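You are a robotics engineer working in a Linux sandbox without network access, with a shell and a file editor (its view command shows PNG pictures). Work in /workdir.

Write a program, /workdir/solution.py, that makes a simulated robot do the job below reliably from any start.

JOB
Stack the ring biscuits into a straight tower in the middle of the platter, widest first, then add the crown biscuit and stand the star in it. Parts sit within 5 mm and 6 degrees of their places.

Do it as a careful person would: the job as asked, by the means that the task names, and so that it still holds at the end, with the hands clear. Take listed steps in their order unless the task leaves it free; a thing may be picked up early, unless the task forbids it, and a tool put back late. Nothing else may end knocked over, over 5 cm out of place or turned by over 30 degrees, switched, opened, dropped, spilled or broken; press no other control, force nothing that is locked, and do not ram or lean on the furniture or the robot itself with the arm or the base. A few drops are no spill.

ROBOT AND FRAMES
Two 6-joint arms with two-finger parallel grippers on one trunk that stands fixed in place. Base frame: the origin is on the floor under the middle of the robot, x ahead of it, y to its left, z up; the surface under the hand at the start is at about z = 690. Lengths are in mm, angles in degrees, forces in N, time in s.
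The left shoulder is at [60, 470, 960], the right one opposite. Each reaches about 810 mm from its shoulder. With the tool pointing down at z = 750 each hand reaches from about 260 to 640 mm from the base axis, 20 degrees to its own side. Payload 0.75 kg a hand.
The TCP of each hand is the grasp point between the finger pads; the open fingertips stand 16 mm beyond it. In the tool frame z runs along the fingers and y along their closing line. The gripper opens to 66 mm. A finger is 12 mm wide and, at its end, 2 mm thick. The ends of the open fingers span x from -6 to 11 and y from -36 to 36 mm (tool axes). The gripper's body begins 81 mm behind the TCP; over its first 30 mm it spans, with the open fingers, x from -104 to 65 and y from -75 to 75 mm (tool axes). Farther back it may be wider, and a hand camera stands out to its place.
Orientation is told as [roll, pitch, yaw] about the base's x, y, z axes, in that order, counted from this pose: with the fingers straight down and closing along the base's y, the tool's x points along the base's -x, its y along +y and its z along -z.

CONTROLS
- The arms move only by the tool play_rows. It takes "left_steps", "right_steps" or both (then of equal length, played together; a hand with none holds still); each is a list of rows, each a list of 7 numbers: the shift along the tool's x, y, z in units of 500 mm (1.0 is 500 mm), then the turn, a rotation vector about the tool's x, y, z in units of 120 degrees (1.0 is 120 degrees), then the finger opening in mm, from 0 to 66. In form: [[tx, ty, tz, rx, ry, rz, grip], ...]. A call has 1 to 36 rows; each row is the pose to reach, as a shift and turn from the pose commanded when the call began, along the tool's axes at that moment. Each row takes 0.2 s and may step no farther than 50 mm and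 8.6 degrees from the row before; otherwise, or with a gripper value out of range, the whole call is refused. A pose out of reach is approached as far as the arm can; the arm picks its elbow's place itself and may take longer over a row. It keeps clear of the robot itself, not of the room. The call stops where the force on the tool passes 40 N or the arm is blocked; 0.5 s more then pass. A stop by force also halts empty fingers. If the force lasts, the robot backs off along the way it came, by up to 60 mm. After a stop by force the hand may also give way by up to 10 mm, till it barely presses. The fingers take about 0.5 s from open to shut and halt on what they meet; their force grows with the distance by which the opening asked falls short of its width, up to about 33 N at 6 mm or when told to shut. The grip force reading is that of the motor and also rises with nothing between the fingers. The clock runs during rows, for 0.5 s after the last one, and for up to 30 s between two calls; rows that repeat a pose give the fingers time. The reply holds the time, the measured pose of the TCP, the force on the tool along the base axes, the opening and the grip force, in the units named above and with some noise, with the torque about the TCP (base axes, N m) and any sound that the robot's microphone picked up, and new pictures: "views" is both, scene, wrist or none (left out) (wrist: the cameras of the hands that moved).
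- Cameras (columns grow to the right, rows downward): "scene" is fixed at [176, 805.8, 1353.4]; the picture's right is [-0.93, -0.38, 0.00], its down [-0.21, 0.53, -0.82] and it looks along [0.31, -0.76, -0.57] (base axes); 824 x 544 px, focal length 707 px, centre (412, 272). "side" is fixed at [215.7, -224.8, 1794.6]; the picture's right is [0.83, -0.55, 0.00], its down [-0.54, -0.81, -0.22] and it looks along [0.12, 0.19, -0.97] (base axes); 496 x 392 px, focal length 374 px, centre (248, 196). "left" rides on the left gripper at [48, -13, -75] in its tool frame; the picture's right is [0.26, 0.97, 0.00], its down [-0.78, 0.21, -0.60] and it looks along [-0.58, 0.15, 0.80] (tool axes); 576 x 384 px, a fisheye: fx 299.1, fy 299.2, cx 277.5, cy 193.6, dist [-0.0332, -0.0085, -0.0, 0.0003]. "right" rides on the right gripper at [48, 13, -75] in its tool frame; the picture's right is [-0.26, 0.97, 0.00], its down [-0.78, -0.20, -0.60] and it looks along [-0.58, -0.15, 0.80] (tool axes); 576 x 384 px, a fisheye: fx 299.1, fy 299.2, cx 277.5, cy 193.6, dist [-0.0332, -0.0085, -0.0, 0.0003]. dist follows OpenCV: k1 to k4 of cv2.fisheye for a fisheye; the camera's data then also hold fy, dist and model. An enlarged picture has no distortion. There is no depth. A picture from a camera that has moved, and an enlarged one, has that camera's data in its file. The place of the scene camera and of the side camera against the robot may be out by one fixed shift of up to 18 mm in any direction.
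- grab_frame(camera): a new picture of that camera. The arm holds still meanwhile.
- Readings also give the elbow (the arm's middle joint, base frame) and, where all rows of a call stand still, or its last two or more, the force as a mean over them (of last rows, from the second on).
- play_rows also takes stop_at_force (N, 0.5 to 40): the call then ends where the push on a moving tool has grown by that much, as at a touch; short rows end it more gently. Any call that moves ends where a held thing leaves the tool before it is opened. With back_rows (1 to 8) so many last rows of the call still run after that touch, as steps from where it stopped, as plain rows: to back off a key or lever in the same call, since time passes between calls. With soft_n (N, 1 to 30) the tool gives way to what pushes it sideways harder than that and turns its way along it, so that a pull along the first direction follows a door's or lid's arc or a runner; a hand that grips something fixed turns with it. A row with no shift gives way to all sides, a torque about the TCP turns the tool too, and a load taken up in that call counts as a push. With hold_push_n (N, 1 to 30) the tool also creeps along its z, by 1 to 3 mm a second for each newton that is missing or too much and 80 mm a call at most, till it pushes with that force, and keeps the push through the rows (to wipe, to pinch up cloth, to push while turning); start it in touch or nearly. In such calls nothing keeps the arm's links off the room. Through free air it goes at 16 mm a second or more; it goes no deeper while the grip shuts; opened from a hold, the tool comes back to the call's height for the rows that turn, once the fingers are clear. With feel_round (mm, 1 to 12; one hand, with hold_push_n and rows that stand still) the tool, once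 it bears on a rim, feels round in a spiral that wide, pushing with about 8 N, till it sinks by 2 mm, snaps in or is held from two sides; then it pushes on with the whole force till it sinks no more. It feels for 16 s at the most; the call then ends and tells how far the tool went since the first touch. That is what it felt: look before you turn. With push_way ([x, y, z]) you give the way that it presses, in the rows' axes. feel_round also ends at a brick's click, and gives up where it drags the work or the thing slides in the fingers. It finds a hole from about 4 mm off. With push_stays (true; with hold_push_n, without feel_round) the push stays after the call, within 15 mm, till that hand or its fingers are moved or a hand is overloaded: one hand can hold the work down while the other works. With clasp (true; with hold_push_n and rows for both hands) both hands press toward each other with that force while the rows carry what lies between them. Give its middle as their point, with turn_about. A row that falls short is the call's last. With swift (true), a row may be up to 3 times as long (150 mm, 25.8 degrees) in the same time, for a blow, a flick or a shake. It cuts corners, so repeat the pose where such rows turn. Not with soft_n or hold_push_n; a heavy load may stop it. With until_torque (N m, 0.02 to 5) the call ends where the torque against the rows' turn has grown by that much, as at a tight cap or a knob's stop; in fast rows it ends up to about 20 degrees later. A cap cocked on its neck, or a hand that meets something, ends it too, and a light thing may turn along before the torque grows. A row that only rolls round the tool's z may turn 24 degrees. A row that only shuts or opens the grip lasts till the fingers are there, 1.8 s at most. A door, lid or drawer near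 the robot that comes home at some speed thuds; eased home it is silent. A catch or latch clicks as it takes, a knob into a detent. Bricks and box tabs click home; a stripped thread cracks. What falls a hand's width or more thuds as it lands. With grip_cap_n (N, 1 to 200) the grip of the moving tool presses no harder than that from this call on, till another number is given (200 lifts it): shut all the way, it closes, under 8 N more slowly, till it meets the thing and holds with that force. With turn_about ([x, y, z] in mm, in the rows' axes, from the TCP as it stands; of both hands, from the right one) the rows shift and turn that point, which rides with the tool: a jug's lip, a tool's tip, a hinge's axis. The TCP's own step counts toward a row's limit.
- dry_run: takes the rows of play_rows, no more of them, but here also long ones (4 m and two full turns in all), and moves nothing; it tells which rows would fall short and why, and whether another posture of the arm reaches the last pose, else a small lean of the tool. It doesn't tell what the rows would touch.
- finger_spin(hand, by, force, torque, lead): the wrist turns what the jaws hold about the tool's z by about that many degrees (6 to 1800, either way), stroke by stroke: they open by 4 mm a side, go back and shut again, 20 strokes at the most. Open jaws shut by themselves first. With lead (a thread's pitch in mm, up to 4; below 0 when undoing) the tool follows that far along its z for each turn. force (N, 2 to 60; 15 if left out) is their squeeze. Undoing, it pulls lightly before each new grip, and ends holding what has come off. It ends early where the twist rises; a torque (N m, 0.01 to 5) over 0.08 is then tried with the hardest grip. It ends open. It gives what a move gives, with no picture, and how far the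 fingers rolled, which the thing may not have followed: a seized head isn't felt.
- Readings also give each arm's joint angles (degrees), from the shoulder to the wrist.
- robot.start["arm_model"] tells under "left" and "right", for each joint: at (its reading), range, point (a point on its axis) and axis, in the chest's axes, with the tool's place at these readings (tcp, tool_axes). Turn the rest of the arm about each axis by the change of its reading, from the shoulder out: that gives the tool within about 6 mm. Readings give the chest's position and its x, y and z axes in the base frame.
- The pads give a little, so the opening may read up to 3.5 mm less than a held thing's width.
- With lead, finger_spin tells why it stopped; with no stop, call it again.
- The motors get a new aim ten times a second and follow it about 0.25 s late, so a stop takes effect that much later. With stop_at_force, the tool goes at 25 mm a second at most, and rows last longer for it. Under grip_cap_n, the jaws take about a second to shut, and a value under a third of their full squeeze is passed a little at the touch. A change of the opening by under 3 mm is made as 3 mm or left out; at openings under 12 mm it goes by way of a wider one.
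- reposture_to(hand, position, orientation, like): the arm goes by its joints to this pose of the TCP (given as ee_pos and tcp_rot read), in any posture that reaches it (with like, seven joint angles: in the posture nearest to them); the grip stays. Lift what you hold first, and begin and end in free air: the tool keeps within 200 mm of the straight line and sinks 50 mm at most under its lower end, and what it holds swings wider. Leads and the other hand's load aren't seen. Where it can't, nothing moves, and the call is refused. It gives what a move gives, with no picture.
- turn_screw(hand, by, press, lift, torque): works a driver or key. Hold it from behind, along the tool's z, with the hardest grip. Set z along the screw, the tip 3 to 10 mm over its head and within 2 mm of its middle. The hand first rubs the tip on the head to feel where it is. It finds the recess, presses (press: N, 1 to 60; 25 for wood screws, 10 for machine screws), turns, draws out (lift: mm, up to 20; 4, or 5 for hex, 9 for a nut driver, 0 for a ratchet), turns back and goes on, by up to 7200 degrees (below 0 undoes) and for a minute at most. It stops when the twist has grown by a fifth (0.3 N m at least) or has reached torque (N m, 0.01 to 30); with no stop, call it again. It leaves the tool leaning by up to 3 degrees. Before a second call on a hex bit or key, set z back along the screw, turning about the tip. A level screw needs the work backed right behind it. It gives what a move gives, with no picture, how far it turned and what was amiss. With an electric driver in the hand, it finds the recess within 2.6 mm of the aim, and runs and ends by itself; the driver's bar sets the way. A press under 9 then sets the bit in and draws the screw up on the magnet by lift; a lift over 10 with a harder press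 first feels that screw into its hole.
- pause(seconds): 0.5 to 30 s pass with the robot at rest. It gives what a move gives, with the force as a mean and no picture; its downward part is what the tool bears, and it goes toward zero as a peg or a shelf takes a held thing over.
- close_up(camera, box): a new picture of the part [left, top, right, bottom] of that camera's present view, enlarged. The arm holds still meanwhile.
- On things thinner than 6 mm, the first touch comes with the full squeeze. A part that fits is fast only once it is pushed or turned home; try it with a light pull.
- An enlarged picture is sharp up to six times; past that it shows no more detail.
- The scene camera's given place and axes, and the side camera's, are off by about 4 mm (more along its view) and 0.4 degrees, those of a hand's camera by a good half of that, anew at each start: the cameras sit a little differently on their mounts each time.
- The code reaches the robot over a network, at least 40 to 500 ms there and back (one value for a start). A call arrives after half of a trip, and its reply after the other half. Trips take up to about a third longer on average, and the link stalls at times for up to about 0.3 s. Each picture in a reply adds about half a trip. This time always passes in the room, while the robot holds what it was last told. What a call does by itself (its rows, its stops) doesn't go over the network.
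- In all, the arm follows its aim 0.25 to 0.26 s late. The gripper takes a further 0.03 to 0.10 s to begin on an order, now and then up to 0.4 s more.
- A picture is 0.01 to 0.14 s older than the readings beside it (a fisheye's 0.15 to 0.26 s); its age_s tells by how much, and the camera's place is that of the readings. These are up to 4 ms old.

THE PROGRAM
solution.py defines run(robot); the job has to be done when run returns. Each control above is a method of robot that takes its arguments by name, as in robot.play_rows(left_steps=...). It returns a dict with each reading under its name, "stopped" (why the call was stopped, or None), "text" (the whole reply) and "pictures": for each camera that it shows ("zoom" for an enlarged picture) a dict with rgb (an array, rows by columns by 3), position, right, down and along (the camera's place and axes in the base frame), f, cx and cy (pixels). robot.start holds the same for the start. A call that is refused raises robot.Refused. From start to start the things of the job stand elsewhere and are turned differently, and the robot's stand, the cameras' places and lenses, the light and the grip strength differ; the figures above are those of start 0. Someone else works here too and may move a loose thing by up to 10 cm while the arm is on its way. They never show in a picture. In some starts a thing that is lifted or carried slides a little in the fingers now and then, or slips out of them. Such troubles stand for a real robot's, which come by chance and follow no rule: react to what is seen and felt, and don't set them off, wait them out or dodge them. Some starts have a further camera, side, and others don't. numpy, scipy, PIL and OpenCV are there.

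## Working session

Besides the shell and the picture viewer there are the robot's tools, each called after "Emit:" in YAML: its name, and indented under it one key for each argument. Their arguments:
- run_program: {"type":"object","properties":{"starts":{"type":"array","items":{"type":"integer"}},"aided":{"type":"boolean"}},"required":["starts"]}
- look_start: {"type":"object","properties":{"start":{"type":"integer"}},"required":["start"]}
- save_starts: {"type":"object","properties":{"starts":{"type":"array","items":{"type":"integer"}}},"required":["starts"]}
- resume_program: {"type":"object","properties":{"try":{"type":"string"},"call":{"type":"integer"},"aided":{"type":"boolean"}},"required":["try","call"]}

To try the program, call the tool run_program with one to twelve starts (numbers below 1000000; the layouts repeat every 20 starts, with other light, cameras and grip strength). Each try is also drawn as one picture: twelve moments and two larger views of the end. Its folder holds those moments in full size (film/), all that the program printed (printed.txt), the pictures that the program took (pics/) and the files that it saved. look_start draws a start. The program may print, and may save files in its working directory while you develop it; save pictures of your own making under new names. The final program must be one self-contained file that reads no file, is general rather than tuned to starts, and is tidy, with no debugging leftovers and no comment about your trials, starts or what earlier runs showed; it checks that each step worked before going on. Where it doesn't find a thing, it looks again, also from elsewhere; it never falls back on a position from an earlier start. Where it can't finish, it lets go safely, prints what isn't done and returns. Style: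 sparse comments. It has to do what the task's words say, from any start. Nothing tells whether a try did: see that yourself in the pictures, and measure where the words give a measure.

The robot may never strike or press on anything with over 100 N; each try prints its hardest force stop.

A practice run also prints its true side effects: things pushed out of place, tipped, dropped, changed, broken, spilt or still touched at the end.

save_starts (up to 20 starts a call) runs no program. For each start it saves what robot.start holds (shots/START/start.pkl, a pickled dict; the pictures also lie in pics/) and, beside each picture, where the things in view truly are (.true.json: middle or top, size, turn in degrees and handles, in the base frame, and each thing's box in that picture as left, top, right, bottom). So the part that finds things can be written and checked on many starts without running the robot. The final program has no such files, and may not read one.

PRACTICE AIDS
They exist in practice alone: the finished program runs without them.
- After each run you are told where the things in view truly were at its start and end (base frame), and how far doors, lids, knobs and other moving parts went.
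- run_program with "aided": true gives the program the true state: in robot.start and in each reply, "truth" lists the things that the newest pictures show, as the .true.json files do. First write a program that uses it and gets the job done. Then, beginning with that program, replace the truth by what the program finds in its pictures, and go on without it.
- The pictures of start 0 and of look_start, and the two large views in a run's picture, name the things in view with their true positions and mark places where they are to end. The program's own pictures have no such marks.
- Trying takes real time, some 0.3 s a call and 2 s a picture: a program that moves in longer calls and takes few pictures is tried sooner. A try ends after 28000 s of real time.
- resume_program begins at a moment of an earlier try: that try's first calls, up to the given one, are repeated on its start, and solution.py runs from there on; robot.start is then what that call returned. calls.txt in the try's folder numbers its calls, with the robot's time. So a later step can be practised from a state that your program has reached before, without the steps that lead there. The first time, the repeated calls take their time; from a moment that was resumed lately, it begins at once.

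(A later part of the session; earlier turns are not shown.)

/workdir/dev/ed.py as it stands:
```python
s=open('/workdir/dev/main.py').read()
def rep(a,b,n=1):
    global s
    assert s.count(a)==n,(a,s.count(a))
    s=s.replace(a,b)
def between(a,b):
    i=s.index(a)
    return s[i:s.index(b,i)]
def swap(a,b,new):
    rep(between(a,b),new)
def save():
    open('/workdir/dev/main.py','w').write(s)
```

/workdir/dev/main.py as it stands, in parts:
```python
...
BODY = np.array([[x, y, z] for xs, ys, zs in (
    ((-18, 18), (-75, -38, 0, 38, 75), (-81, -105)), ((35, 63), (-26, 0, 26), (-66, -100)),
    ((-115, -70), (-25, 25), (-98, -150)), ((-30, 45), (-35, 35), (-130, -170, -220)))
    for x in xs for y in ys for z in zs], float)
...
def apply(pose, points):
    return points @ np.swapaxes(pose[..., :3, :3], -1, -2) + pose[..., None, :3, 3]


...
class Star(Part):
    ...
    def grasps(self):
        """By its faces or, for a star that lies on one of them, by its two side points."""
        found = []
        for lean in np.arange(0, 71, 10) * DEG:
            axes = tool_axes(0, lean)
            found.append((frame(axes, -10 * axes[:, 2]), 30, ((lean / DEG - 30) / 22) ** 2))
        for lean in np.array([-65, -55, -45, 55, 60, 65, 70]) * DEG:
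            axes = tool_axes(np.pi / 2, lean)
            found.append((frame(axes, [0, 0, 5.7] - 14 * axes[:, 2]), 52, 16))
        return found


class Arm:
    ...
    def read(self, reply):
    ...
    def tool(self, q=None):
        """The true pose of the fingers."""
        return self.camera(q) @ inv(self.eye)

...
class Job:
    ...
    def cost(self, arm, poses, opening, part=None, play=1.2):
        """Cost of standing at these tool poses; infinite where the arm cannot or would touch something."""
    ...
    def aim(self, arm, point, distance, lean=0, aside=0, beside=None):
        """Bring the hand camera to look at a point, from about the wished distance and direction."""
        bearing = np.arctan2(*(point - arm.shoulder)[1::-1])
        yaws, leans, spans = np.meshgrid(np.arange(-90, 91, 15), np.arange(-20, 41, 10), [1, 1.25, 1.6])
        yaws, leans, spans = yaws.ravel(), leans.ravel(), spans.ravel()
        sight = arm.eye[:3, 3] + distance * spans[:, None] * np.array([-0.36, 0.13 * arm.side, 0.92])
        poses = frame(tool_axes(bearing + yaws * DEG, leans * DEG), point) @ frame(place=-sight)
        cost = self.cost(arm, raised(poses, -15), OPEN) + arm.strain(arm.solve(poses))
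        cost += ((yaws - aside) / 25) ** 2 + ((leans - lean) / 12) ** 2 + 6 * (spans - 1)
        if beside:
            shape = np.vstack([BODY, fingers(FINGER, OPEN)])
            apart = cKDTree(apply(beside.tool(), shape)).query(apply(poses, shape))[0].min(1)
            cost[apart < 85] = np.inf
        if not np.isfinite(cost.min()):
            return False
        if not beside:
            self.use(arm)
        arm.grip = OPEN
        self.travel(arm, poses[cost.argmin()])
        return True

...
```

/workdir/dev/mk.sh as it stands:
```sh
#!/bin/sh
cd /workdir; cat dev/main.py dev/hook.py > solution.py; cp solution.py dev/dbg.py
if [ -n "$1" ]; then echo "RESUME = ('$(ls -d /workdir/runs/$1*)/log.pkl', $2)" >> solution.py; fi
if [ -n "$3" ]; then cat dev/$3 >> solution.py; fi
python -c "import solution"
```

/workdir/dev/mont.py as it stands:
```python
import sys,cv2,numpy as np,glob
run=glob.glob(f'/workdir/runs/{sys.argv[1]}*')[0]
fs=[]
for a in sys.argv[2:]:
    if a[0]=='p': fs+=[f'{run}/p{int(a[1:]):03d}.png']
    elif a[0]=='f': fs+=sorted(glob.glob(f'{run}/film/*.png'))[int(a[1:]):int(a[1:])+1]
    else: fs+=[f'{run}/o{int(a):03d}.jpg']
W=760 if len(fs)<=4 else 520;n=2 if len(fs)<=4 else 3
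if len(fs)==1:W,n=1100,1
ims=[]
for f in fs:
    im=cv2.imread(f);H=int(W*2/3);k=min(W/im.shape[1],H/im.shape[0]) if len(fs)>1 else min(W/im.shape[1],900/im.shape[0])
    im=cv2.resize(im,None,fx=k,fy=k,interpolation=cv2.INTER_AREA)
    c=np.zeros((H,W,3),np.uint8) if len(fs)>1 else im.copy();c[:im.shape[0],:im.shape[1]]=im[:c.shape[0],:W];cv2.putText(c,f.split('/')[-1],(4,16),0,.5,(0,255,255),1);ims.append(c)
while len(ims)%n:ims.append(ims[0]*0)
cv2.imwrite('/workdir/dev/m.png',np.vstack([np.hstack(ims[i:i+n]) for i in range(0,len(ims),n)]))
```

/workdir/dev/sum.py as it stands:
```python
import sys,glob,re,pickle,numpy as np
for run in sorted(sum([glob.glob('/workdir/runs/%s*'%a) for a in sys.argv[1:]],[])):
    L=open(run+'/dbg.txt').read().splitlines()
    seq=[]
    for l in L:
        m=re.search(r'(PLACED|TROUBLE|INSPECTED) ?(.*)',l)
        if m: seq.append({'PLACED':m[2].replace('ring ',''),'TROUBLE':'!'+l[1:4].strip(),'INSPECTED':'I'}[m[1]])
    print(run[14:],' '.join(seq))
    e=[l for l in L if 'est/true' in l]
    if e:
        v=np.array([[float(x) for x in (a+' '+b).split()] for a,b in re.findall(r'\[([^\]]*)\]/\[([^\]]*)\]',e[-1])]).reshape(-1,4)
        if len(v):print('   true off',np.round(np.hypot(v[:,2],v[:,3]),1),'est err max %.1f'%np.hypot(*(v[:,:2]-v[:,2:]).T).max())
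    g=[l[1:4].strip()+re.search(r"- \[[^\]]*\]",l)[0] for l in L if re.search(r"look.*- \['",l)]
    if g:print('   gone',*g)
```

View /workdir/dev/m.png

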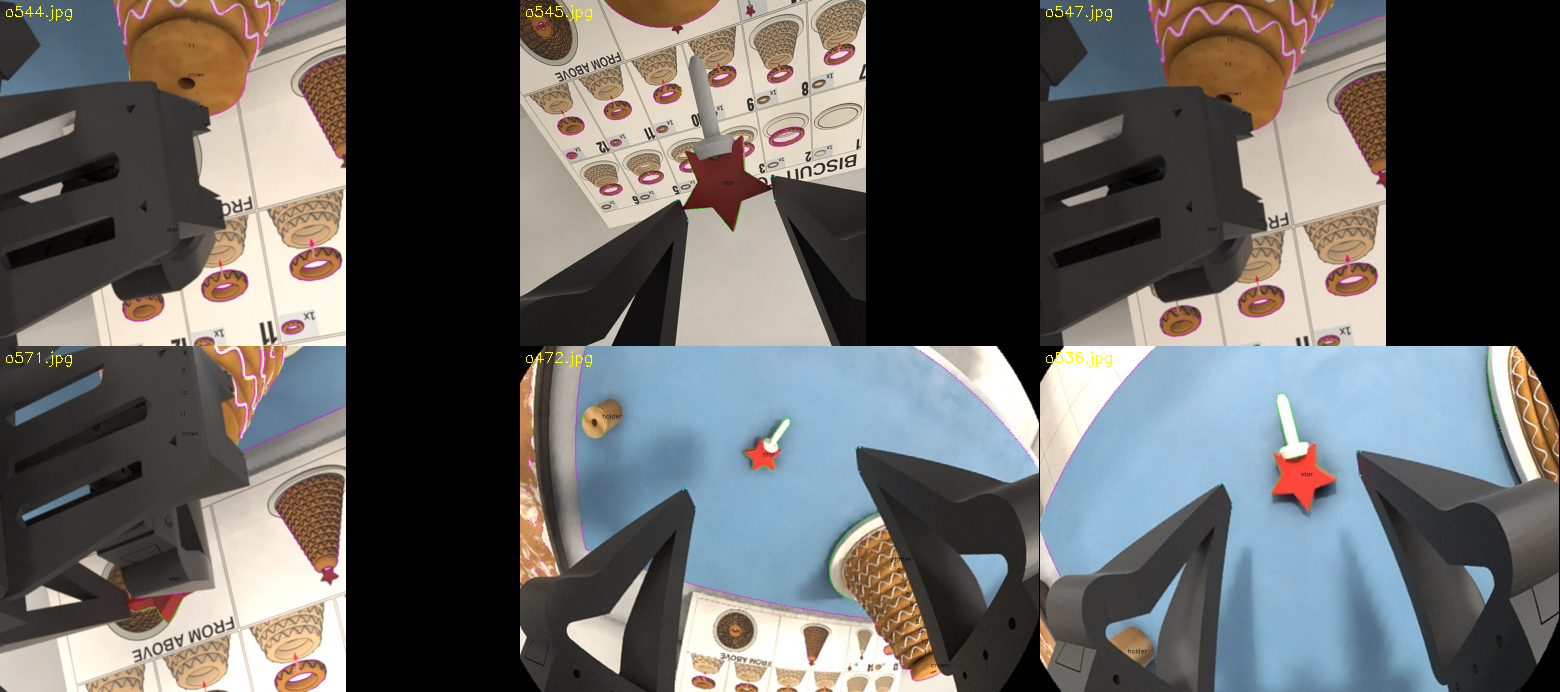

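```bash
cd /workdir; grep -l "), 1[5-8][0-9], " runs/0*/dbg.txt; grep -h "\], 1[5-8][0-9], " runs/0*/dbg.txt | grep -o "\(ring [0-9]*\|crown\) known" | sort | uniq -c; awk '/DROPPED crown/{f=1} /DROPPED star/{f=0} f' runs/021_start21/dbg.txt | grep "PLAN\|PLACED\|known\|est/true\|TROUBLE\|\- \['\|+ \['" | cut -c1-420
```

```text
     20 crown known
      3 ring 7 known
[377   849s] TROUBLE test drop
[383   858s]   look left cam [ 0.  -0.2  0.4  0.  -0.  -0. ] + ['crown'] - [] [] 
[392   882s]   est/true 1 [0.1 0.1]/[-1  0] 2 [-0.3 -0.3]/[0 1] 3 [-0.9 -0.8]/[-1  0] 4 [-0.6 -0.5]/[0 0] 5 [-1.1 -0.8]/[ 0 -1] 6 [ 0.2 -0. ]/[0 0] 7 [-0.  -0.2]/[ 0 -1] 8 [-0.  -1.3]/[ 0 -1] 9 [1.  0.6]/[1 1] 10 [1.  0.3]/[1 0] 11 [ 0.9 -0.9]/[ 1 -1]
[392   882s] PLAN crown 1.3 left lean 20 aside 0 open 60 spin -30 to [452.5  34.1 865.2]
[402   908s]     crown known [362.5 -71.4 750.8] tilt 4.4 ('true', [371.0, -68.0, 745.0], 180, [736.0, 754.0])
[439   970s] PLACED crown
[439   970s]     crown known [458.3  29.2 865.7] tilt 0.2 ('true', [462.0, 37.0, 865.0], 180, [856.0, 874.0])
[439   970s] PLAN crown 2.2 left lean 25 aside 0 open 60 spin 0 to [452.4  34.1 865.2]
[447   986s]     crown known [456.1  26.2 899.5] tilt 1.3 ('true', [461.0, 36.0, 899.0], 180, [890.0, 909.0])
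[460  1012s] PLACED crown
[460  1012s]     crown known [451.1  37.5 871.3] tilt 3.9 ('true', [458.0, 43.0, 865.0], 180, [856.0, 874.0])
[460  1012s] PLAN crown 2.5 left lean 25 aside 0 open 60 spin 10 to [452.4  34.1 865.2]
[468  1029s]     crown known [450.8  36.4 907.2] tilt 6.8 ('true', [458.0, 42.0, 901.0], 180, [892.0, 910.0])
[490  1064s] TROUBLE crown has slid in the fingers
[526  1126s] PLACED crown
[526  1126s]     crown known [456.8  28.4 865.7] tilt 0.2 ('true', [461.0, 37.0, 865.0], 180, [856.0, 874.0])
[526  1126s] PLAN crown 2.3 left lean 15 aside 0 open 60 spin -30 to [452.4  34.1 865.2]
[534  1143s]     crown known [456.   25.9 901.5] tilt 1.8 ('true', [460.0, 35.0, 901.0], 180, [892.0, 910.0])
[545  1164s] PLACED crown
[545  1164s]     crown known [454.3  34.1 865.4] tilt 0.0 ('true', [457.0, 41.0, 865.0], 180, [856.0, 874.0])
[554  1189s]   est/true 1 [ 0.2 -0. ]/[-1  0] 2 [ 0. -0.]/[0 0] 3 [-0.7 -0.5]/[0 0] 4 [-0.4 -0.5]/[ 1 -1] 5 [-0.2 -0.8]/[ 0 -1] 6 [ 0.8 -0.6]/[1 0] 7 [ 0.9 -0.1]/[ 1 -1] 8 [ 1.2 -1.7]/[ 1 -2] 9 [ 2.4 -0. ]/[3 0] 10 [ 2.9 -0.4]/[ 3 -1] 11 [ 3.7 -2.7]/[ 4 -3] crown [0.6 0.1]/[-2  1]
[554  1189s] PLAN crown 1.2 left lean 20 aside 0 open 60 spin -30 to [313.2  -4.8 711. ]
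[563  1214s]     crown known [450.1  32.  900.5] tilt 1.9 ('true', [455.0, 41.0, 899.0], 180, [890.0, 909.0])
[573  1234s] PLACED crown
[573  1234s]     crown known [314.9  -6.2 711.2] tilt 0.2 ('true', [321.0, 0.0, 711.0], 180, [702.0, 720.0])
[573  1234s] PLAN ring 11 0.7 left lean 25 aside 0 open 66 spin -20 to [452.1  34.2 849.8]
[581  1250s]     ring 11 known [456.6  30.5 885.1] tilt 0.6 ('true', [464.0, 36.0, 886.0], 0, [879.0, 893.0])
[590  1268s] PLACED ring 11
[590  1268s]     ring 11 known [452.5  33.8 849.8] tilt 0.0 ('true', [459.0, 39.0, 850.0], 0, [844.0, 857.0])
[599  1292s]   est/true 1 [0.2 0. ]/[-1  0] 2 [-0.8 -0.3]/[0 0] 3 [-1.4 -0.5]/[0 0] 4 [-0.7 -0.9]/[ 1 -1] 5 [-0.4 -1. ]/[ 0 -1] 6 [ 0.6 -0.8]/[1 0] 7 [ 0.4 -0.4]/[ 1 -1] 8 [ 0.8 -1.9]/[ 1 -2] 9 [ 2.1 -0.3]/[3 0] 10 [ 2.4 -0.7]/[ 3 -1] 11 [-0.  -0.4]/[ 0 -1]
[599  1292s] PLAN crown 2.2 left lean 15 aside 0 open 60 spin 0 to [452.9  34.2 865.2]
[609  1318s]     crown known [315.1  -4.4 746.8] tilt 2.6 ('true', [321.0, 0.0, 745.0], 180, [736.0, 754.0])
[646  1380s] PLACED crown
[646  1380s]     crown known [456.2  30.4 865.6] tilt 0.1 ('true', [460.0, 39.0, 865.0], 180, [856.0, 874.0])
[646  1380s] PLAN crown 1.0 left lean 15 aside 0 open 60 spin 0 to [452.8  34.1 865.2]
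[656  1400s]     crown known [456.2  29.7 899.3] tilt 2.7 ('true', [459.0, 37.0, 899.0], 180, [890.0, 908.0])
[669  1422s] PLACED crown
[669  1422s]     crown known [453.9  32.8 865.4] tilt 0.0 ('true', [457.0, 41.0, 865.0], 180, [856.0, 874.0])
[678  1447s]   est/true 1 [0.2 0. ]/[-1  0] 2 [-0.9 -0.3]/[0 0] 3 [-0.8 -0.4]/[0 0] 4 [-0.4 -0.8]/[ 1 -1] 5 [-0.1 -1.1]/[ 0 -1] 6 [ 0.9 -0.7]/[ 1 -1] 7 [ 0.7 -1.5]/[ 1 -1] 8 [ 1.  -2.2]/[ 2 -2] 9 [ 2.6 -0.4]/[3 0] 10 [ 2.8 -0.9]/[ 4 -1] 11 [ 0.5 -0.7]/[ 0 -1] crown [-0.1 -0.8]/[-2  1]
[684  1457s] PLAN star 4.0 right lean 40 aside -0 open 30 spin 180 to [452.4  33.4 891.3]
[692  1483s]     star known [ 367.1 -335.2  799.4] tilt 0.3 ('true', [378.0, -331.0, 788.0], 1, [756.0, 819.0])grep: warning: stray \ before -
```

```bash
cd /workdir; grep -h "\], 1[5-8][0-9], " runs/0*/dbg.txt | grep "ring 7 known" | cut -c1-140; python dev/mont.py 021_start20 542 569
```

```text
[239   464s]     ring 7 known [420.6  92.1 743.8] tilt 1.0 ('true', [429.0, 100.0, 743.0], 180, [736.0, 750.0])
[252   488s]     ring 7 known [503.7 -17.7 798.4] tilt 0.1 ('true', [510.0, -11.0, 798.0], 180, [792.0, 805.0])
[632  1212s]     ring 7 known [503.9 -17.8 798.3] tilt 0.5 ('true', [511.0, -11.0, 798.0], 180, [791.0, 804.0])
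```

View /workdir/dev/m.png

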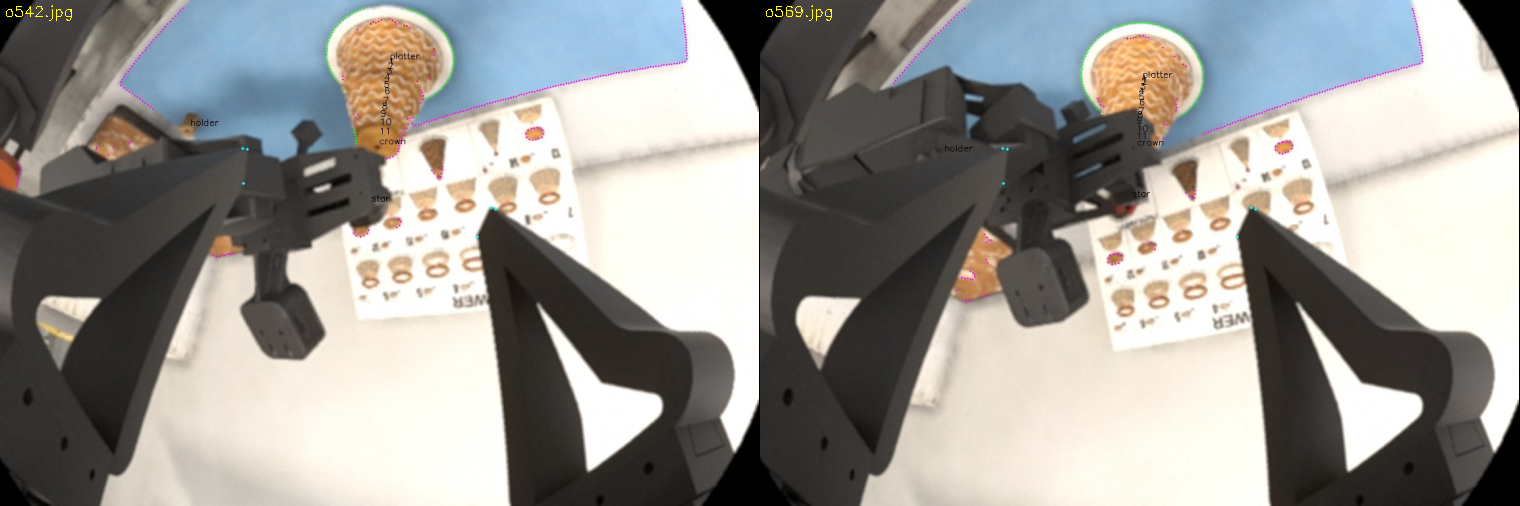

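```bash
cd /workdir/dev; cat > e3.py <<'EOF'
exec(open('/workdir/dev/ed.py').read())
rep('''            cost[apart < 85] = np.inf
''','''            line = np.linspace(point, (poses @ arm.eye)[:, :3, 3], 20)
            hidden = np.maximum(55 - cKDTree(apply(beside.tool(), BODY)).query(line)[0].min(0), 0)
            cost += np.where(apart < 85, np.inf, hidden / 2)
''')
rep('[0, 0, 5.7] - 14 * axes[:, 2]','[0, 0, 5.7] - 15.3 * axes[:, 2]')
save()
EOF
python e3.py; cd ..; sh dev/mk.sh
```

```text
(no output)
```

Emit:
run_program:
  starts: [100,101,102,104,105,106,109,110,111,114]

```text
start 100: the program ran to its end; ended at 655 s after 346 calls; force stops 0; side effects: none; picture: runs/022_start100/film.png
truly, at the start (base frame, mm): ring biscuit middle [559.0, 180.0, 708.0], turned -90.0 degrees; ring biscuit middle [414.0, -210.0, 708.0], turned -50.0 degrees; ring biscuit middle [574.0, -200.0, 708.0], turned -10.0 degrees; ring biscuit middle [424.0, 325.0, 708.0], turned 30.0 degrees; ring biscuit middle [569.0, -345.0, 708.0], turned 70.0 degrees; ring biscuit middle [599.0, 357.0, 708.0], turned 105.0 degrees; ring biscuit middle [409.0, 185.0, 708.0], turned 150.0 degrees; ring biscuit middle [354.0, -45.0, 708.0], turned -170.0 degrees; ring biscuit middle [359.0, 70.0, 708.0], turned -130.0 degrees; ring biscuit middle [349.0, -320.0, 708.0], turned -90.0 degrees; ring biscuit middle [324.0, 260.0, 708.0], turned -50.0 degrees; crown biscuit middle [324.0, -135.0, 711.0], turned -90.0 degrees; sugar star middle [429.0, -380.0, 737.0], turned -90.0 degrees; long blue board middle [459.0, -10.0, 712.0], turned -90.0 degrees; cake platter middle [509.0, -10.0, 708.0], turned -90.0 degrees; tower leaflet middle [769.0, -37.0, 823.0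], turned -90.0 degrees
truly, at the end (base frame, mm): ring biscuit middle [508.0, -10.0, 720.0], turned -71.0 degrees; ring biscuit middle [509.0, -9.0, 733.0], turned 30.0 degrees; ring biscuit middle [508.0, -10.0, 746.0], turned -9.0 degrees; ring biscuit middle [508.0, -10.0, 759.0], turned 89.0 degrees; ring biscuit middle [508.0, -10.0, 772.0], turned 72.0 degrees; ring biscuit middle [509.0, -11.0, 785.0], turned 114.0 degrees; ring biscuit middle [508.0, -10.0, 798.0], turned -152.0 degrees; ring biscuit middle [509.0, -10.0, 811.0], turned 141.0 degrees; ring biscuit middle [508.0, -9.0, 824.0], turned -158.0 degrees; ring biscuit middle [508.0, -9.0, 837.0], turned 31.0 degrees; ring biscuit middle [510.0, -10.0, 850.0], turned 40.0 degrees; crown biscuit middle [509.0, -11.0, 865.0], turned -70.0 degrees; sugar star middle [510.0, -11.0, 878.0], turned 90.0 degrees; floured tray middle [566.0, -675.0, 707.0], turned -90.0 degrees
[ 60   109s] TROUBLE ring 2 has moved
[255   483s] TROUBLE the fingers did not get round crown
[346   655s] END cpu 28

start 101: the program ran to its end; ended at 805 s after 362 calls; force stops 0; side effects: none; picture: runs/022_start101/film.png
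truly, at the start (base frame, mm): ring biscuit middle [509.0, 230.0, 708.0], turned -90.0 degrees; ring biscuit middle [364.0, -160.0, 708.0], turned -50.0 degrees; ring biscuit middle [524.0, -150.0, 708.0], turned -10.0 degrees; ring biscuit middle [374.0, 375.0, 708.0], turned 30.0 degrees; ring biscuit middle [519.0, -295.0, 708.0], turned 70.0 degrees; ring biscuit middle [538.0, 441.0, 708.0], turned -153.0 degrees; ring biscuit middle [359.0, 235.0, 708.0], turned 150.0 degrees; ring biscuit middle [304.0, 5.0, 708.0], turned -170.0 degrees; ring biscuit middle [309.0, 120.0, 708.0], turned -130.0 degrees; ring biscuit middle [299.0, -270.0, 708.0], turned -90.0 degrees; ring biscuit middle [274.0, 310.0, 708.0], turned -50.0 degrees; crown biscuit middle [274.0, -85.0, 711.0], turned -90.0 degrees; sugar star middle [379.0, -330.0, 737.0], turned -90.0 degrees; long blue board middle [409.0, 40.0, 712.0], turned -90.0 degrees; cake platter middle [459.0, 40.0, 708.0], turned -90.0 degrees; tower leaflet middle [717.0, 45.0, 823.0], turned -89.0 degrees
truly, at the end (base frame, mm): ring biscuit middle [459.0, 39.0, 720.0], turned -109.0 degrees; ring biscuit middle [459.0, 41.0, 733.0], turned -100.0 degrees; ring biscuit middle [458.0, 40.0, 746.0], turned -17.0 degrees; ring biscuit middle [460.0, 40.0, 759.0], turned 60.0 degrees; ring biscuit middle [458.0, 38.0, 772.0], turned 51.0 degrees; ring biscuit middle [459.0, 40.0, 785.0], turned 177.0 degrees; ring biscuit middle [459.0, 40.0, 798.0], turned -170.0 degrees; ring biscuit middle [458.0, 39.0, 811.0], turned -161.0 degrees; ring biscuit middle [460.0, 41.0, 824.0], turned -150.0 degrees; ring biscuit middle [460.0, 41.0, 837.0], turned 30.0 degrees; ring biscuit middle [459.0, 40.0, 850.0],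 turned 139.0 degrees; crown biscuit middle [461.0, 39.0, 865.0], turned -20.0 degrees; sugar star middle [461.0, 40.0, 878.0], turned 88.0 degrees; floured tray middle [508.0, -613.0, 707.0], turned -94.0 degrees
[227   482s] TROUBLE the right arm stopped: stopped in row 6 (right hand): the held thing left the tool; the commanded pose is now the measured one
[362   805s] END cpu 32

start 102: the program ran to its end; ended at 908 s after 429 calls; force stops 0; side effects: none; picture: runs/022_start102/film.png
truly, at the start (base frame, mm): ring biscuit middle [559.0, 130.0, 708.0], turned -90.0 degrees; ring biscuit middle [414.0, -260.0, 708.0], turned -50.0 degrees; ring biscuit middle [574.0, -250.0, 708.0], turned -10.0 degrees; ring biscuit middle [383.0, 355.0, 708.0], turned -38.0 degrees; ring biscuit middle [569.0, -395.0, 708.0], turned 70.0 degrees; ring biscuit middle [641.0, 354.0, 705.0], turned 81.0 degrees; ring biscuit middle [409.0, 135.0, 708.0], turned 150.0 degrees; ring biscuit middle [354.0, -95.0, 708.0], turned -170.0 degrees; ring biscuit middle [359.0, 20.0, 708.0], turned -130.0 degrees; ring biscuit middle [349.0, -370.0, 708.0], turned -90.0 degrees; ring biscuit middle [324.0, 210.0, 708.0], turned -50.0 degrees; crown biscuit middle [324.0, -185.0, 711.0], turned -90.0 degrees; sugar star middle [429.0, -430.0, 737.0], turned -90.0 degrees; long blue board middle [459.0, -60.0, 712.0], turned -90.0 degrees; cake platter middle [509.0, -60.0, 708.0], turned -90.0 degrees; tower leaflet middle [760.0, -60.0, 823.0], turned -90.0 degrees
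truly, at the end (base frame, mm): ring biscuit middle [509.0, -60.0, 720.0], turned -60.0 degrees; ring biscuit middle [509.0, -59.0, 733.0], turned -78.0 degrees; ring biscuit middle [508.0, -61.0, 746.0], turned 16.0 degrees; ring biscuit middle [508.0, -60.0, 759.0], turned 48.0 degrees; ring biscuit middle [509.0, -60.0, 772.0], turned 91.0 degrees; ring biscuit middle [510.0, -60.0, 785.0], turned 41.0 degrees; ring biscuit middle [509.0, -61.0, 798.0], turned -122.0 degrees; ring biscuit middle [509.0, -60.0, 811.0], turned -149.0 degrees; ring biscuit middle [509.0, -61.0, 824.0], turned -141.0 degrees; ring biscuit middle [507.0, -62.0, 837.0], turned 27.0 degrees; ring biscuit middle [508.0, -60.0, 850.0], turned 178.0 degrees; crown biscuit middle [508.0, -62.0, 865.0], turned -151.0 degrees; sugar star middle [508.0, -62.0, 878.0], turned -90.0 degrees; cooling rack middle [570.0, 700.0, 699.0], turned -92.0 degrees; floured tray middle [559.0, -708.0, 707.0], turned -89.0 degrees
[216   472s] TROUBLE the right arm stopped: stopped in row 10 (right hand): the held thing left the tool; the commanded pose is now the measured one
[342   728s] TROUBLE crown has moved
[429   908s] END cpu 45

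start 104: the program ran to its end; ended at 616 s after 327 calls; force stops 0; side effects: none; picture: runs/022_start104/film.png
truly, at the start (base frame, mm): ring biscuit middle [459.0, 130.0, 708.0], turned -90.0 degrees; ring biscuit middle [314.0, -260.0, 708.0], turned -50.0 degrees; ring biscuit middle [474.0, -250.0, 708.0], turned -10.0 degrees; ring biscuit middle [387.0, 300.0, 708.0], turned -30.0 degrees; ring biscuit middle [469.0, -395.0, 708.0], turned 70.0 degrees; ring biscuit middle [544.0, 315.0, 708.0], turned 160.0 degrees; ring biscuit middle [309.0, 135.0, 708.0], turned 150.0 degrees; ring biscuit middle [254.0, -95.0, 708.0], turned -170.0 degrees; ring biscuit middle [259.0, 20.0, 708.0], turned -130.0 degrees; ring biscuit middle [249.0, -370.0, 708.0], turned -90.0 degrees; ring biscuit middle [224.0, 210.0, 708.0], turned -50.0 degrees; crown biscuit middle [224.0, -185.0, 711.0], turned -90.0 degrees; sugar star middle [329.0, -430.0, 737.0], turned -90.0 degrees; cake platter middle [409.0, -60.0, 708.0], turned -90.0 degrees; long blue board middle [359.0, -60.0, 712.0], turned -90.0 degrees; tower leaflet middle [671.0, -59.0, 823.0], turned -91.0 degrees
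truly, at the end (base frame, mm): ring biscuit middle [408.0, -59.0, 720.0], turned -60.0 degrees; ring biscuit middle [409.0, -60.0, 733.0], turned 11.0 degrees; ring biscuit middle [409.0, -60.0, 746.0], turned 18.0 degrees; ring biscuit middle [409.0, -60.0, 759.0], turned 29.0 degrees; ring biscuit middle [409.0, -61.0, 772.0], turned 110.0 degrees; ring biscuit middle [409.0, -60.0, 785.0], turned 160.0 degrees; ring biscuit middle [409.0, -59.0, 798.0], turned 153.0 degrees; ring biscuit middle [409.0, -61.0, 811.0], turned 161.0 degrees; ring biscuit middle [409.0, -60.0, 824.0], turned -149.0 degrees; ring biscuit middle [409.0, -60.0, 837.0], turned -140.0 degrees; ring biscuit middle [408.0, -61.0, 850.0], turned 110.0 degrees; crown biscuit middle [409.0, -61.0, 865.0], turned -140.0 degrees; sugar star middle [409.0, -62.0, 878.0], turned -90.0 degrees; cooling rack middle [470.0, 700.0, 699.0], turned -92.0 degrees; floured tray middle [464.0, -713.0, 707.0], turned -93.0 degrees
[327   616s] END cpu 27

start 105: the program ran to its end; ended at 603 s after 329 calls; force stops 0; side effects: none; picture: runs/022_start105/film.png
truly, at the start (base frame, mm): ring biscuit middle [459.0, 230.0, 708.0], turned -90.0 degrees; ring biscuit middle [314.0, -160.0, 708.0], turned -50.0 degrees; ring biscuit middle [474.0, -150.0, 708.0], turned -10.0 degrees; ring biscuit middle [354.0, 404.0, 708.0], turned 87.0 degrees; ring biscuit middle [469.0, -295.0, 708.0], turned 70.0 degrees; ring biscuit middle [492.0, 458.0, 708.0], turned -88.0 degrees; ring biscuit middle [309.0, 235.0, 708.0], turned 150.0 degrees; ring biscuit middle [254.0, 5.0, 708.0], turned -170.0 degrees; ring biscuit middle [259.0, 120.0, 708.0], turned -130.0 degrees;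 ring biscuit middle [249.0, -270.0, 708.0], turned -90.0 degrees; ring biscuit middle [224.0, 310.0, 708.0], turned -50.0 degrees; crown biscuit middle [224.0, -85.0, 711.0], turned -90.0 degrees; sugar star middle [329.0, -330.0, 737.0], turned -90.0 degrees; cake platter middle [409.0, 40.0, 708.0], turned -90.0 degrees; long blue board middle [359.0, 40.0, 712.0], turned -90.0 degrees; tower leaflet middle [671.0, 77.0, 823.0], turned -90.0 degrees
truly, at the end (base frame, mm): ring biscuit middle [409.0, 40.0, 720.0], turned -120.0 degrees; ring biscuit middle [410.0, 40.0, 733.0], turned -98.0 degrees; ring biscuit middle [409.0, 41.0, 746.0], turned -9.0 degrees; ring biscuit middle [408.0, 40.0, 759.0], turned 78.0 degrees; ring biscuit middle [408.0, 41.0, 772.0], turned 145.0 degrees; ring biscuit middle [408.0, 40.0, 785.0], turned -129.0 degrees; ring biscuit middle [407.0, 40.0, 798.0], turned 170.0 degrees; ring biscuit middle [407.0, 40.0, 811.0], turned -171.0 degrees; ring biscuit middle [408.0, 40.0, 824.0], turned -121.0 degrees; ring biscuit middle [410.0, 40.0, 837.0], turned 90.0 degrees; ring biscuit middle [409.0, 40.0, 850.0], turned 150.0 degrees; crown biscuit middle [409.0, 38.0, 865.0], turned 146.0 degrees; sugar star middle [409.0, 38.0, 878.0], turned 89.0 degrees; floured tray middle [467.0, -612.0, 707.0], turned -87.0 degrees
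[329   603s] END cpu 27

start 106: the program ran to its end; ended at 2216 s after 1120 calls; force stops 0; side effects: none; picture: runs/022_start106/film.png
truly, at the start (base frame, mm): ring biscuit middle [509.0, 130.0, 708.0], turned -90.0 degrees; ring biscuit middle [364.0, -260.0, 708.0], turned -50.0 degrees; ring biscuit middle [524.0, -250.0, 708.0], turned -10.0 degrees; ring biscuit middle [374.0, 275.0, 708.0], turned 30.0 degrees; ring biscuit middle [519.0, -395.0, 708.0], turned 70.0 degrees; ring biscuit middle [592.0, 288.0, 708.0], turned -72.0 degrees; ring biscuit middle [359.0, 135.0, 708.0], turned 150.0 degrees; ring biscuit middle [304.0, -95.0, 708.0], turned -170.0 degrees; ring biscuit middle [309.0, 20.0, 708.0], turned -130.0 degrees; ring biscuit middle [299.0, -370.0, 708.0], turned -90.0 degrees; ring biscuit middle [274.0, 210.0, 708.0], turned -50.0 degrees; crown biscuit middle [274.0, -185.0, 711.0], turned -90.0 degrees; sugar star middle [379.0, -430.0, 737.0], turned -90.0 degrees; cake platter middle [459.0, -60.0, 708.0], turned -90.0 degrees; long blue board middle [409.0, -60.0, 712.0], turned -90.0 degrees; tower leaflet middle [714.0, -33.0, 823.0], turned -89.0 degrees
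truly, at the end (base frame, mm): ring biscuit middle [460.0, -60.0, 720.0], turned -61.0 degrees; ring biscuit middle [461.0, -59.0, 733.0], turned -10.0 degrees; ring biscuit middle [460.0, -59.0, 746.0], turned 9.0 degrees; ring biscuit middle [460.0, -59.0, 759.0], turned 109.0 degrees; ring biscuit middle [460.0, -60.0, 772.0], turned 108.0 degrees; ring biscuit middle [461.0, -59.0, 785.0], turned -73.0 degrees; ring biscuit middle [461.0, -58.0, 798.0], turned -140.0 degrees; ring biscuit middle [462.0, -58.0, 811.0], turned 162.0 degrees; ring biscuit middle [459.0, -59.0, 824.0], turned -137.0 degrees; ring biscuit middle [461.0, -59.0, 837.0], turned -97.0 degrees; ring biscuit middle [461.0, -58.0, 850.0], turned 61.0 degrees; crown biscuit middle [459.0, -64.0, 865.0], turned 150.0 degrees; sugar star middle [459.0, -63.0, 878.0], turned -90.0 degrees; cooling rack middle [520.0, 700.0, 699.0], turned -92.0 degrees; floured tray middle [506.0, -729.0, 707.0], turned -91.0 degrees
[242   525s] TROUBLE the right arm stopped: stopped in row 13 (right hand): the held thing left the tool; the commanded pose is now the measured one
[251   548s] TROUBLE crown was not held as planned
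[366   762s] TROUBLE the stem did not go in
[391   795s] TROUBLE the stem did not go in
[718  1406s] TROUBLE the stem did not go in
[744  1441s] TROUBLE the stem did not go in
[1120  2216s] END cpu 97

start 109: the program ran to its end; ended at 616 s after 346 calls; force stops 0; side effects: none; picture: runs/022_start109/film.png
truly, at the start (base frame, mm): ring biscuit middle [509.0, 130.0, 708.0], turned -90.0 degrees; ring biscuit middle [364.0, -260.0, 708.0], turned -50.0 degrees; ring biscuit middle [524.0, -250.0, 708.0], turned -10.0 degrees; ring biscuit middle [374.0, 275.0, 708.0], turned 30.0 degrees; ring biscuit middle [519.0, -395.0, 708.0], turned 70.0 degrees; ring biscuit middle [619.0, 271.0, 705.0], turned -102.0 degrees; ring biscuit middle [359.0, 135.0, 708.0], turned 150.0 degrees; ring biscuit middle [304.0, -95.0, 708.0], turned -170.0 degrees; ring biscuit middle [309.0, 20.0, 708.0], turned -130.0 degrees; ring biscuit middle [299.0, -370.0, 708.0], turned -90.0 degrees; ring biscuit middle [274.0, 210.0, 708.0], turned -50.0 degrees; crown biscuit middle [274.0, -185.0, 711.0], turned -90.0 degrees; sugar star middle [379.0, -430.0, 737.0], turned -90.0 degrees; long blue board middle [409.0, -60.0, 712.0], turned -90.0 degrees; cake platter middle [459.0, -60.0, 708.0], turned -90.0 degrees; tower leaflet middle [710.0, -60.0, 823.0], turned -90.0 degrees
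truly, at the end (base frame, mm): ring biscuit middle [458.0, -59.0, 720.0], turned -59.0 degrees; ring biscuit middle [457.0, -61.0, 733.0], turned -60.0 degrees; ring biscuit middle [459.0, -60.0, 746.0], turned 12.0 degrees; ring biscuit middle [459.0, -61.0, 759.0], turned -81.0 degrees; ring biscuit middle [460.0, -60.0, 772.0], turned 99.0 degrees; ring biscuit middle [459.0, -60.0, 785.0], turned -103.0 degrees; ring biscuit middle [460.0, -61.0, 798.0], turned -140.0 degrees; ring biscuit middle [458.0, -60.0, 811.0], turned 171.0 degrees; ring biscuit middle [458.0, -59.0, 824.0], turned -138.0 degrees; ring biscuit middle [459.0, -60.0, 837.0], turned 20.0 degrees; ring biscuit middle [460.0, -62.0, 850.0], turned 59.0 degrees; crown biscuit middle [460.0, -61.0, 865.0], turned -160.0 degrees; sugar star middle [460.0, -61.0, 878.0], turned -90.0 degrees; cooling rack middle [520.0, 700.0, 699.0], turned -92.0 degrees; floured tray middle [505.0, -721.0, 707.0], turned -91.0 degrees
[ 61   103s] TROUBLE ring 2 has moved
[ 66   109s] TROUBLE ring 2 has moved
[346   616s] END cpu 34

start 110: the program ran to its end; ended at 667 s after 369 calls; force stops 0; side effects: none; picture: runs/022_start110/film.png
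truly, at the start (base frame, mm): ring biscuit middle [509.0, 230.0, 708.0], turned -90.0 degrees; ring biscuit middle [364.0, -160.0, 708.0], turned -50.0 degrees; ring biscuit middle [524.0, -150.0, 708.0], turned -10.0 degrees; ring biscuit middle [374.0, 375.0, 708.0], turned 30.0 degrees; ring biscuit middle [519.0, -295.0, 708.0], turned 70.0 degrees; ring biscuit middle [575.0, 389.0, 708.0], turned 4.0 degrees; ring biscuit middle [359.0, 235.0, 708.0], turned 150.0 degrees; ring biscuit middle [304.0, 5.0, 708.0], turned -170.0 degrees; ring biscuit middle [309.0, 120.0, 708.0], turned -130.0 degrees; ring biscuit middle [299.0, -270.0, 708.0], turned -90.0 degrees; ring biscuit middle [274.0, 310.0, 708.0], turned -50.0 degrees; crown biscuit middle [274.0, -85.0, 711.0], turned -90.0 degrees; sugar star middle [379.0, -330.0, 737.0], turned -90.0 degrees; cake platter middle [459.0, 40.0, 708.0], turned -90.0 degrees; long blue board middle [409.0, 40.0, 712.0], turned -90.0 degrees; tower leaflet middle [710.0, 40.0, 823.0], turned -90.0 degrees
truly, at the end (base frame, mm): ring biscuit middle [459.0, 40.0, 720.0], turned -101.0 degrees; ring biscuit middle [458.0, 39.0, 733.0], turned -109.0 degrees; ring biscuit middle [459.0, 40.0, 746.0], turned 29.0 degrees; ring biscuit middle [460.0, 40.0, 759.0], turned -53.0 degrees; ring biscuit middle [460.0, 38.0, 772.0], turned 148.0 degrees; ring biscuit middle [459.0, 39.0, 785.0], turned -34.0 degrees; ring biscuit middle [459.0, 39.0, 798.0], turned 88.0 degrees; ring biscuit middle [460.0, 41.0, 811.0], turned 165.0 degrees; ring biscuit middle [458.0, 38.0, 824.0], turned -71.0 degrees; ring biscuit middle [459.0, 40.0, 837.0], turned 28.0 degrees; ring biscuit middle [459.0, 38.0, 850.0], turned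 22.0 degrees; crown biscuit middle [460.0, 40.0, 865.0], turned -50.0 degrees; sugar star middle [460.0, 40.0, 878.0], turned 90.0 degrees; floured tray middle [505.0, -631.0, 707.0], turned -92.0 degrees
[108   185s] TROUBLE ring 4 has moved
[113   192s] TROUBLE ring 4 has moved
[197   343s] TROUBLE the left arm stopped: stopped in row 5 (left hand): the held thing left the tool; the commanded pose is now the measured one
[369   667s] END cpu 30

start 111: the program ran to its end; ended at 727 s after 380 calls; force stops 0; side effects: none; picture: runs/022_start111/film.png
truly, at the start (base frame, mm): ring biscuit middle [509.0, 280.0, 708.0], turned -90.0 degrees; ring biscuit middle [364.0, -110.0, 708.0], turned -50.0 degrees; ring biscuit middle [524.0, -100.0, 708.0], turned -10.0 degrees; ring biscuit middle [374.0, 425.0, 708.0], turned 30.0 degrees; ring biscuit middle [519.0, -245.0, 708.0], turned 70.0 degrees; ring biscuit middle [606.0, 438.0, 707.0], turned -177.0 degrees; ring biscuit middle [359.0, 285.0, 708.0], turned 150.0 degrees; ring biscuit middle [304.0, 55.0, 708.0], turned -170.0 degrees; ring biscuit middle [309.0, 170.0, 708.0], turned -130.0 degrees; ring biscuit middle [299.0, -220.0, 708.0], turned -90.0 degrees; ring biscuit middle [274.0, 360.0, 708.0], turned -50.0 degrees; crown biscuit middle [274.0, -35.0, 711.0], turned -90.0 degrees; sugar star middle [379.0, -280.0, 737.0], turned -90.0 degrees; long blue board middle [409.0, 90.0, 712.0], turned -90.0 degrees; cake platter middle [459.0, 90.0, 708.0], turned -90.0 degrees; tower leaflet middle [721.0, 98.0, 823.0], turned -89.0 degrees
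truly, at the end (base frame, mm): ring biscuit middle [458.0, 91.0, 720.0], turned -110.0 degrees; ring biscuit middle [459.0, 90.0, 733.0], turned 11.0 degrees; ring biscuit middle [460.0, 89.0, 746.0], turned 57.0 degrees; ring biscuit middle [459.0, 90.0, 759.0], turned -50.0 degrees; ring biscuit middle [459.0, 89.0, 772.0], turned 13.0 degrees; ring biscuit middle [458.0, 89.0, 785.0], turned 149.0 degrees; ring biscuit middle [459.0, 90.0, 798.0], turned 112.0 degrees; ring biscuit middle [459.0, 89.0, 811.0], turned -151.0 degrees; ring biscuit middle [458.0, 91.0, 824.0], turned -124.0 degrees; ring biscuit middle [458.0, 90.0, 837.0], turned 113.0 degrees; ring biscuit middle [458.0, 91.0, 850.0], turned 40.0 degrees; crown biscuit middle [460.0, 89.0, 865.0], turned -90.0 degrees; sugar star middle [459.0, 88.0, 878.0], turned 89.0 degrees; floured tray middle [514.0, -562.0, 707.0], turned -93.0 degrees
[380   727s] END cpu 40

start 114: the program ran to its end; ended at 638 s after 368 calls; force stops 0; side effects: none; picture: runs/022_start114/film.png
truly, at the start (base frame, mm): ring biscuit middle [509.0, 280.0, 708.0], turned -90.0 degrees; ring biscuit middle [364.0, -110.0, 708.0], turned -50.0 degrees; ring biscuit middle [524.0, -100.0, 708.0], turned -10.0 degrees; ring biscuit middle [374.0, 425.0, 708.0], turned 30.0 degrees; ring biscuit middle [519.0, -245.0, 708.0], turned 70.0 degrees; ring biscuit middle [557.0, 429.0, 708.0], turned 61.0 degrees; ring biscuit middle [359.0, 285.0, 708.0], turned 150.0 degrees; ring biscuit middle [304.0, 55.0, 708.0], turned -170.0 degrees; ring biscuit middle [309.0, 170.0, 708.0], turned -130.0 degrees; ring biscuit middle [299.0, -220.0, 708.0], turned -90.0 degrees; ring biscuit middle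 [274.0, 360.0, 708.0], turned -50.0 degrees; crown biscuit middle [274.0, -35.0, 711.0], turned -90.0 degrees; sugar star middle [379.0, -280.0, 737.0], turned -90.0 degrees; cake platter middle [459.0, 90.0, 708.0], turned -90.0 degrees; long blue board middle [409.0, 90.0, 712.0], turned -90.0 degrees; tower leaflet middle [715.0, 87.0, 823.0], turned -90.0 degrees
truly, at the end (base frame, mm): ring biscuit middle [459.0, 90.0, 720.0], turned -122.0 degrees; ring biscuit middle [458.0, 91.0, 733.0], turned -62.0 degrees; ring biscuit middle [459.0, 88.0, 746.0], turned 49.0 degrees; ring biscuit middle [459.0, 90.0, 759.0], turned 21.0 degrees; ring biscuit middle [460.0, 90.0, 772.0], turned 21.0 degrees; ring biscuit middle [460.0, 89.0, 785.0], turned 21.0 degrees; ring biscuit middle [459.0, 90.0, 798.0], turned 120.0 degrees; ring biscuit middle [459.0, 90.0, 811.0], turned -98.0 degrees; ring biscuit middle [458.0, 90.0, 824.0], turned -129.0 degrees; ring biscuit middle [459.0, 92.0, 837.0], turned 61.0 degrees; ring biscuit middle [458.0, 90.0, 850.0], turned 40.0 degrees; crown biscuit middle [460.0, 88.0, 865.0], turned -80.0 degrees; sugar star middle [460.0, 88.0, 878.0], turned 89.0 degrees; floured tray middle [512.0, -567.0, 707.0], turned -86.0 degrees
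[186   314s] TROUBLE the left arm stopped: stopped in row 10 (left hand): the held thing left the tool; the commanded pose is now the measured one
[368   638s] END cpu 29
```

```bash
cd /workdir; python dev/sum.py 022; for f in runs/022*/dbg.txt; do awk -v f=$f '/PLAN /{p=$0; n++} /grip (left|right) 0/{g=$0} /PICKED/{k=$0} /TROUBLE.*held thing left/{print substr(f,6,12), "|", substr(p,1,30), "|", substr(g,1,12), "|", substr(k,1,26), "|", substr($0,1,12), $0 ~ /row/ ? substr($0, index($0,"row"), 7) : ""}' $f; done; ls runs/022_start106 | grep -v "^[op][0-9]"
```

```text
022_start100 1 !60 2 3 4 5 6 7 8 9 10 11 !255 crown I star I
022_start101 1 2 3 4 5 6 7 8 9 !227 I 10 11 crown I star I
   gone 42- ['ring 6']
022_start102 1 2 3 4 5 6 7 !216 I 8 9 10 11 11 !342 crown I star I
   gone 18- ['ring 5'] 342- ['crown']
022_start104 1 2 3 4 5 6 7 8 9 10 11 crown I star I
022_start105 1 2 3 4 5 6 7 8 9 10 11 crown I star I
022_start106 1 2 3 4 5 6 7 8 9 10 11 !242 !251 crown crown I !366 !391 star star star star crown 11 I crown crown I !718 !744 star star crown 11 I crown I crown 11 10 9 I 10 11 crown I star I
022_start109 1 !61 !66 2 3 4 5 6 7 8 9 10 11 crown I star I
   gone 40- ['ring 6']
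022_start110 1 2 3 !108 !113 4 5 6 7 !197 I 8 9 10 11 crown I star I
022_start111 1 2 3 4 5 6 7 8 9 10 11 crown I star I
022_start114 1 2 3 4 5 6 7 !186 I 8 9 10 11 crown I star I
022_start101 | [218   459s] PLAN ring 10 3.8  | [226   480s] | [208   440s] PICKED ring 9 | [227   482s] row 6 (
022_start102 | [207   449s] PLAN ring 8 0.5 r | [215   469s] | [198   430s] PICKED ring 7 | [216   472s] row 10 
022_start106 | [232   496s] PLAN crown 1.6 ri | [239   516s] | [241   520s] PICKED crown | [242   525s] row 13 
022_start110 | [188   327s] PLAN ring 8 0.1 l | [194   337s] | [196   340s] PICKED ring 8 | [197   343s] row 5 (
022_start114 | [178   301s] PLAN ring 8 0.0 l | [185   311s] | [169   286s] PICKED ring 7 | [186   314s] row 10 
calls.txt
dbg.txt
film
film.png
log.pkl
pics
printed.txt
solution.py
```

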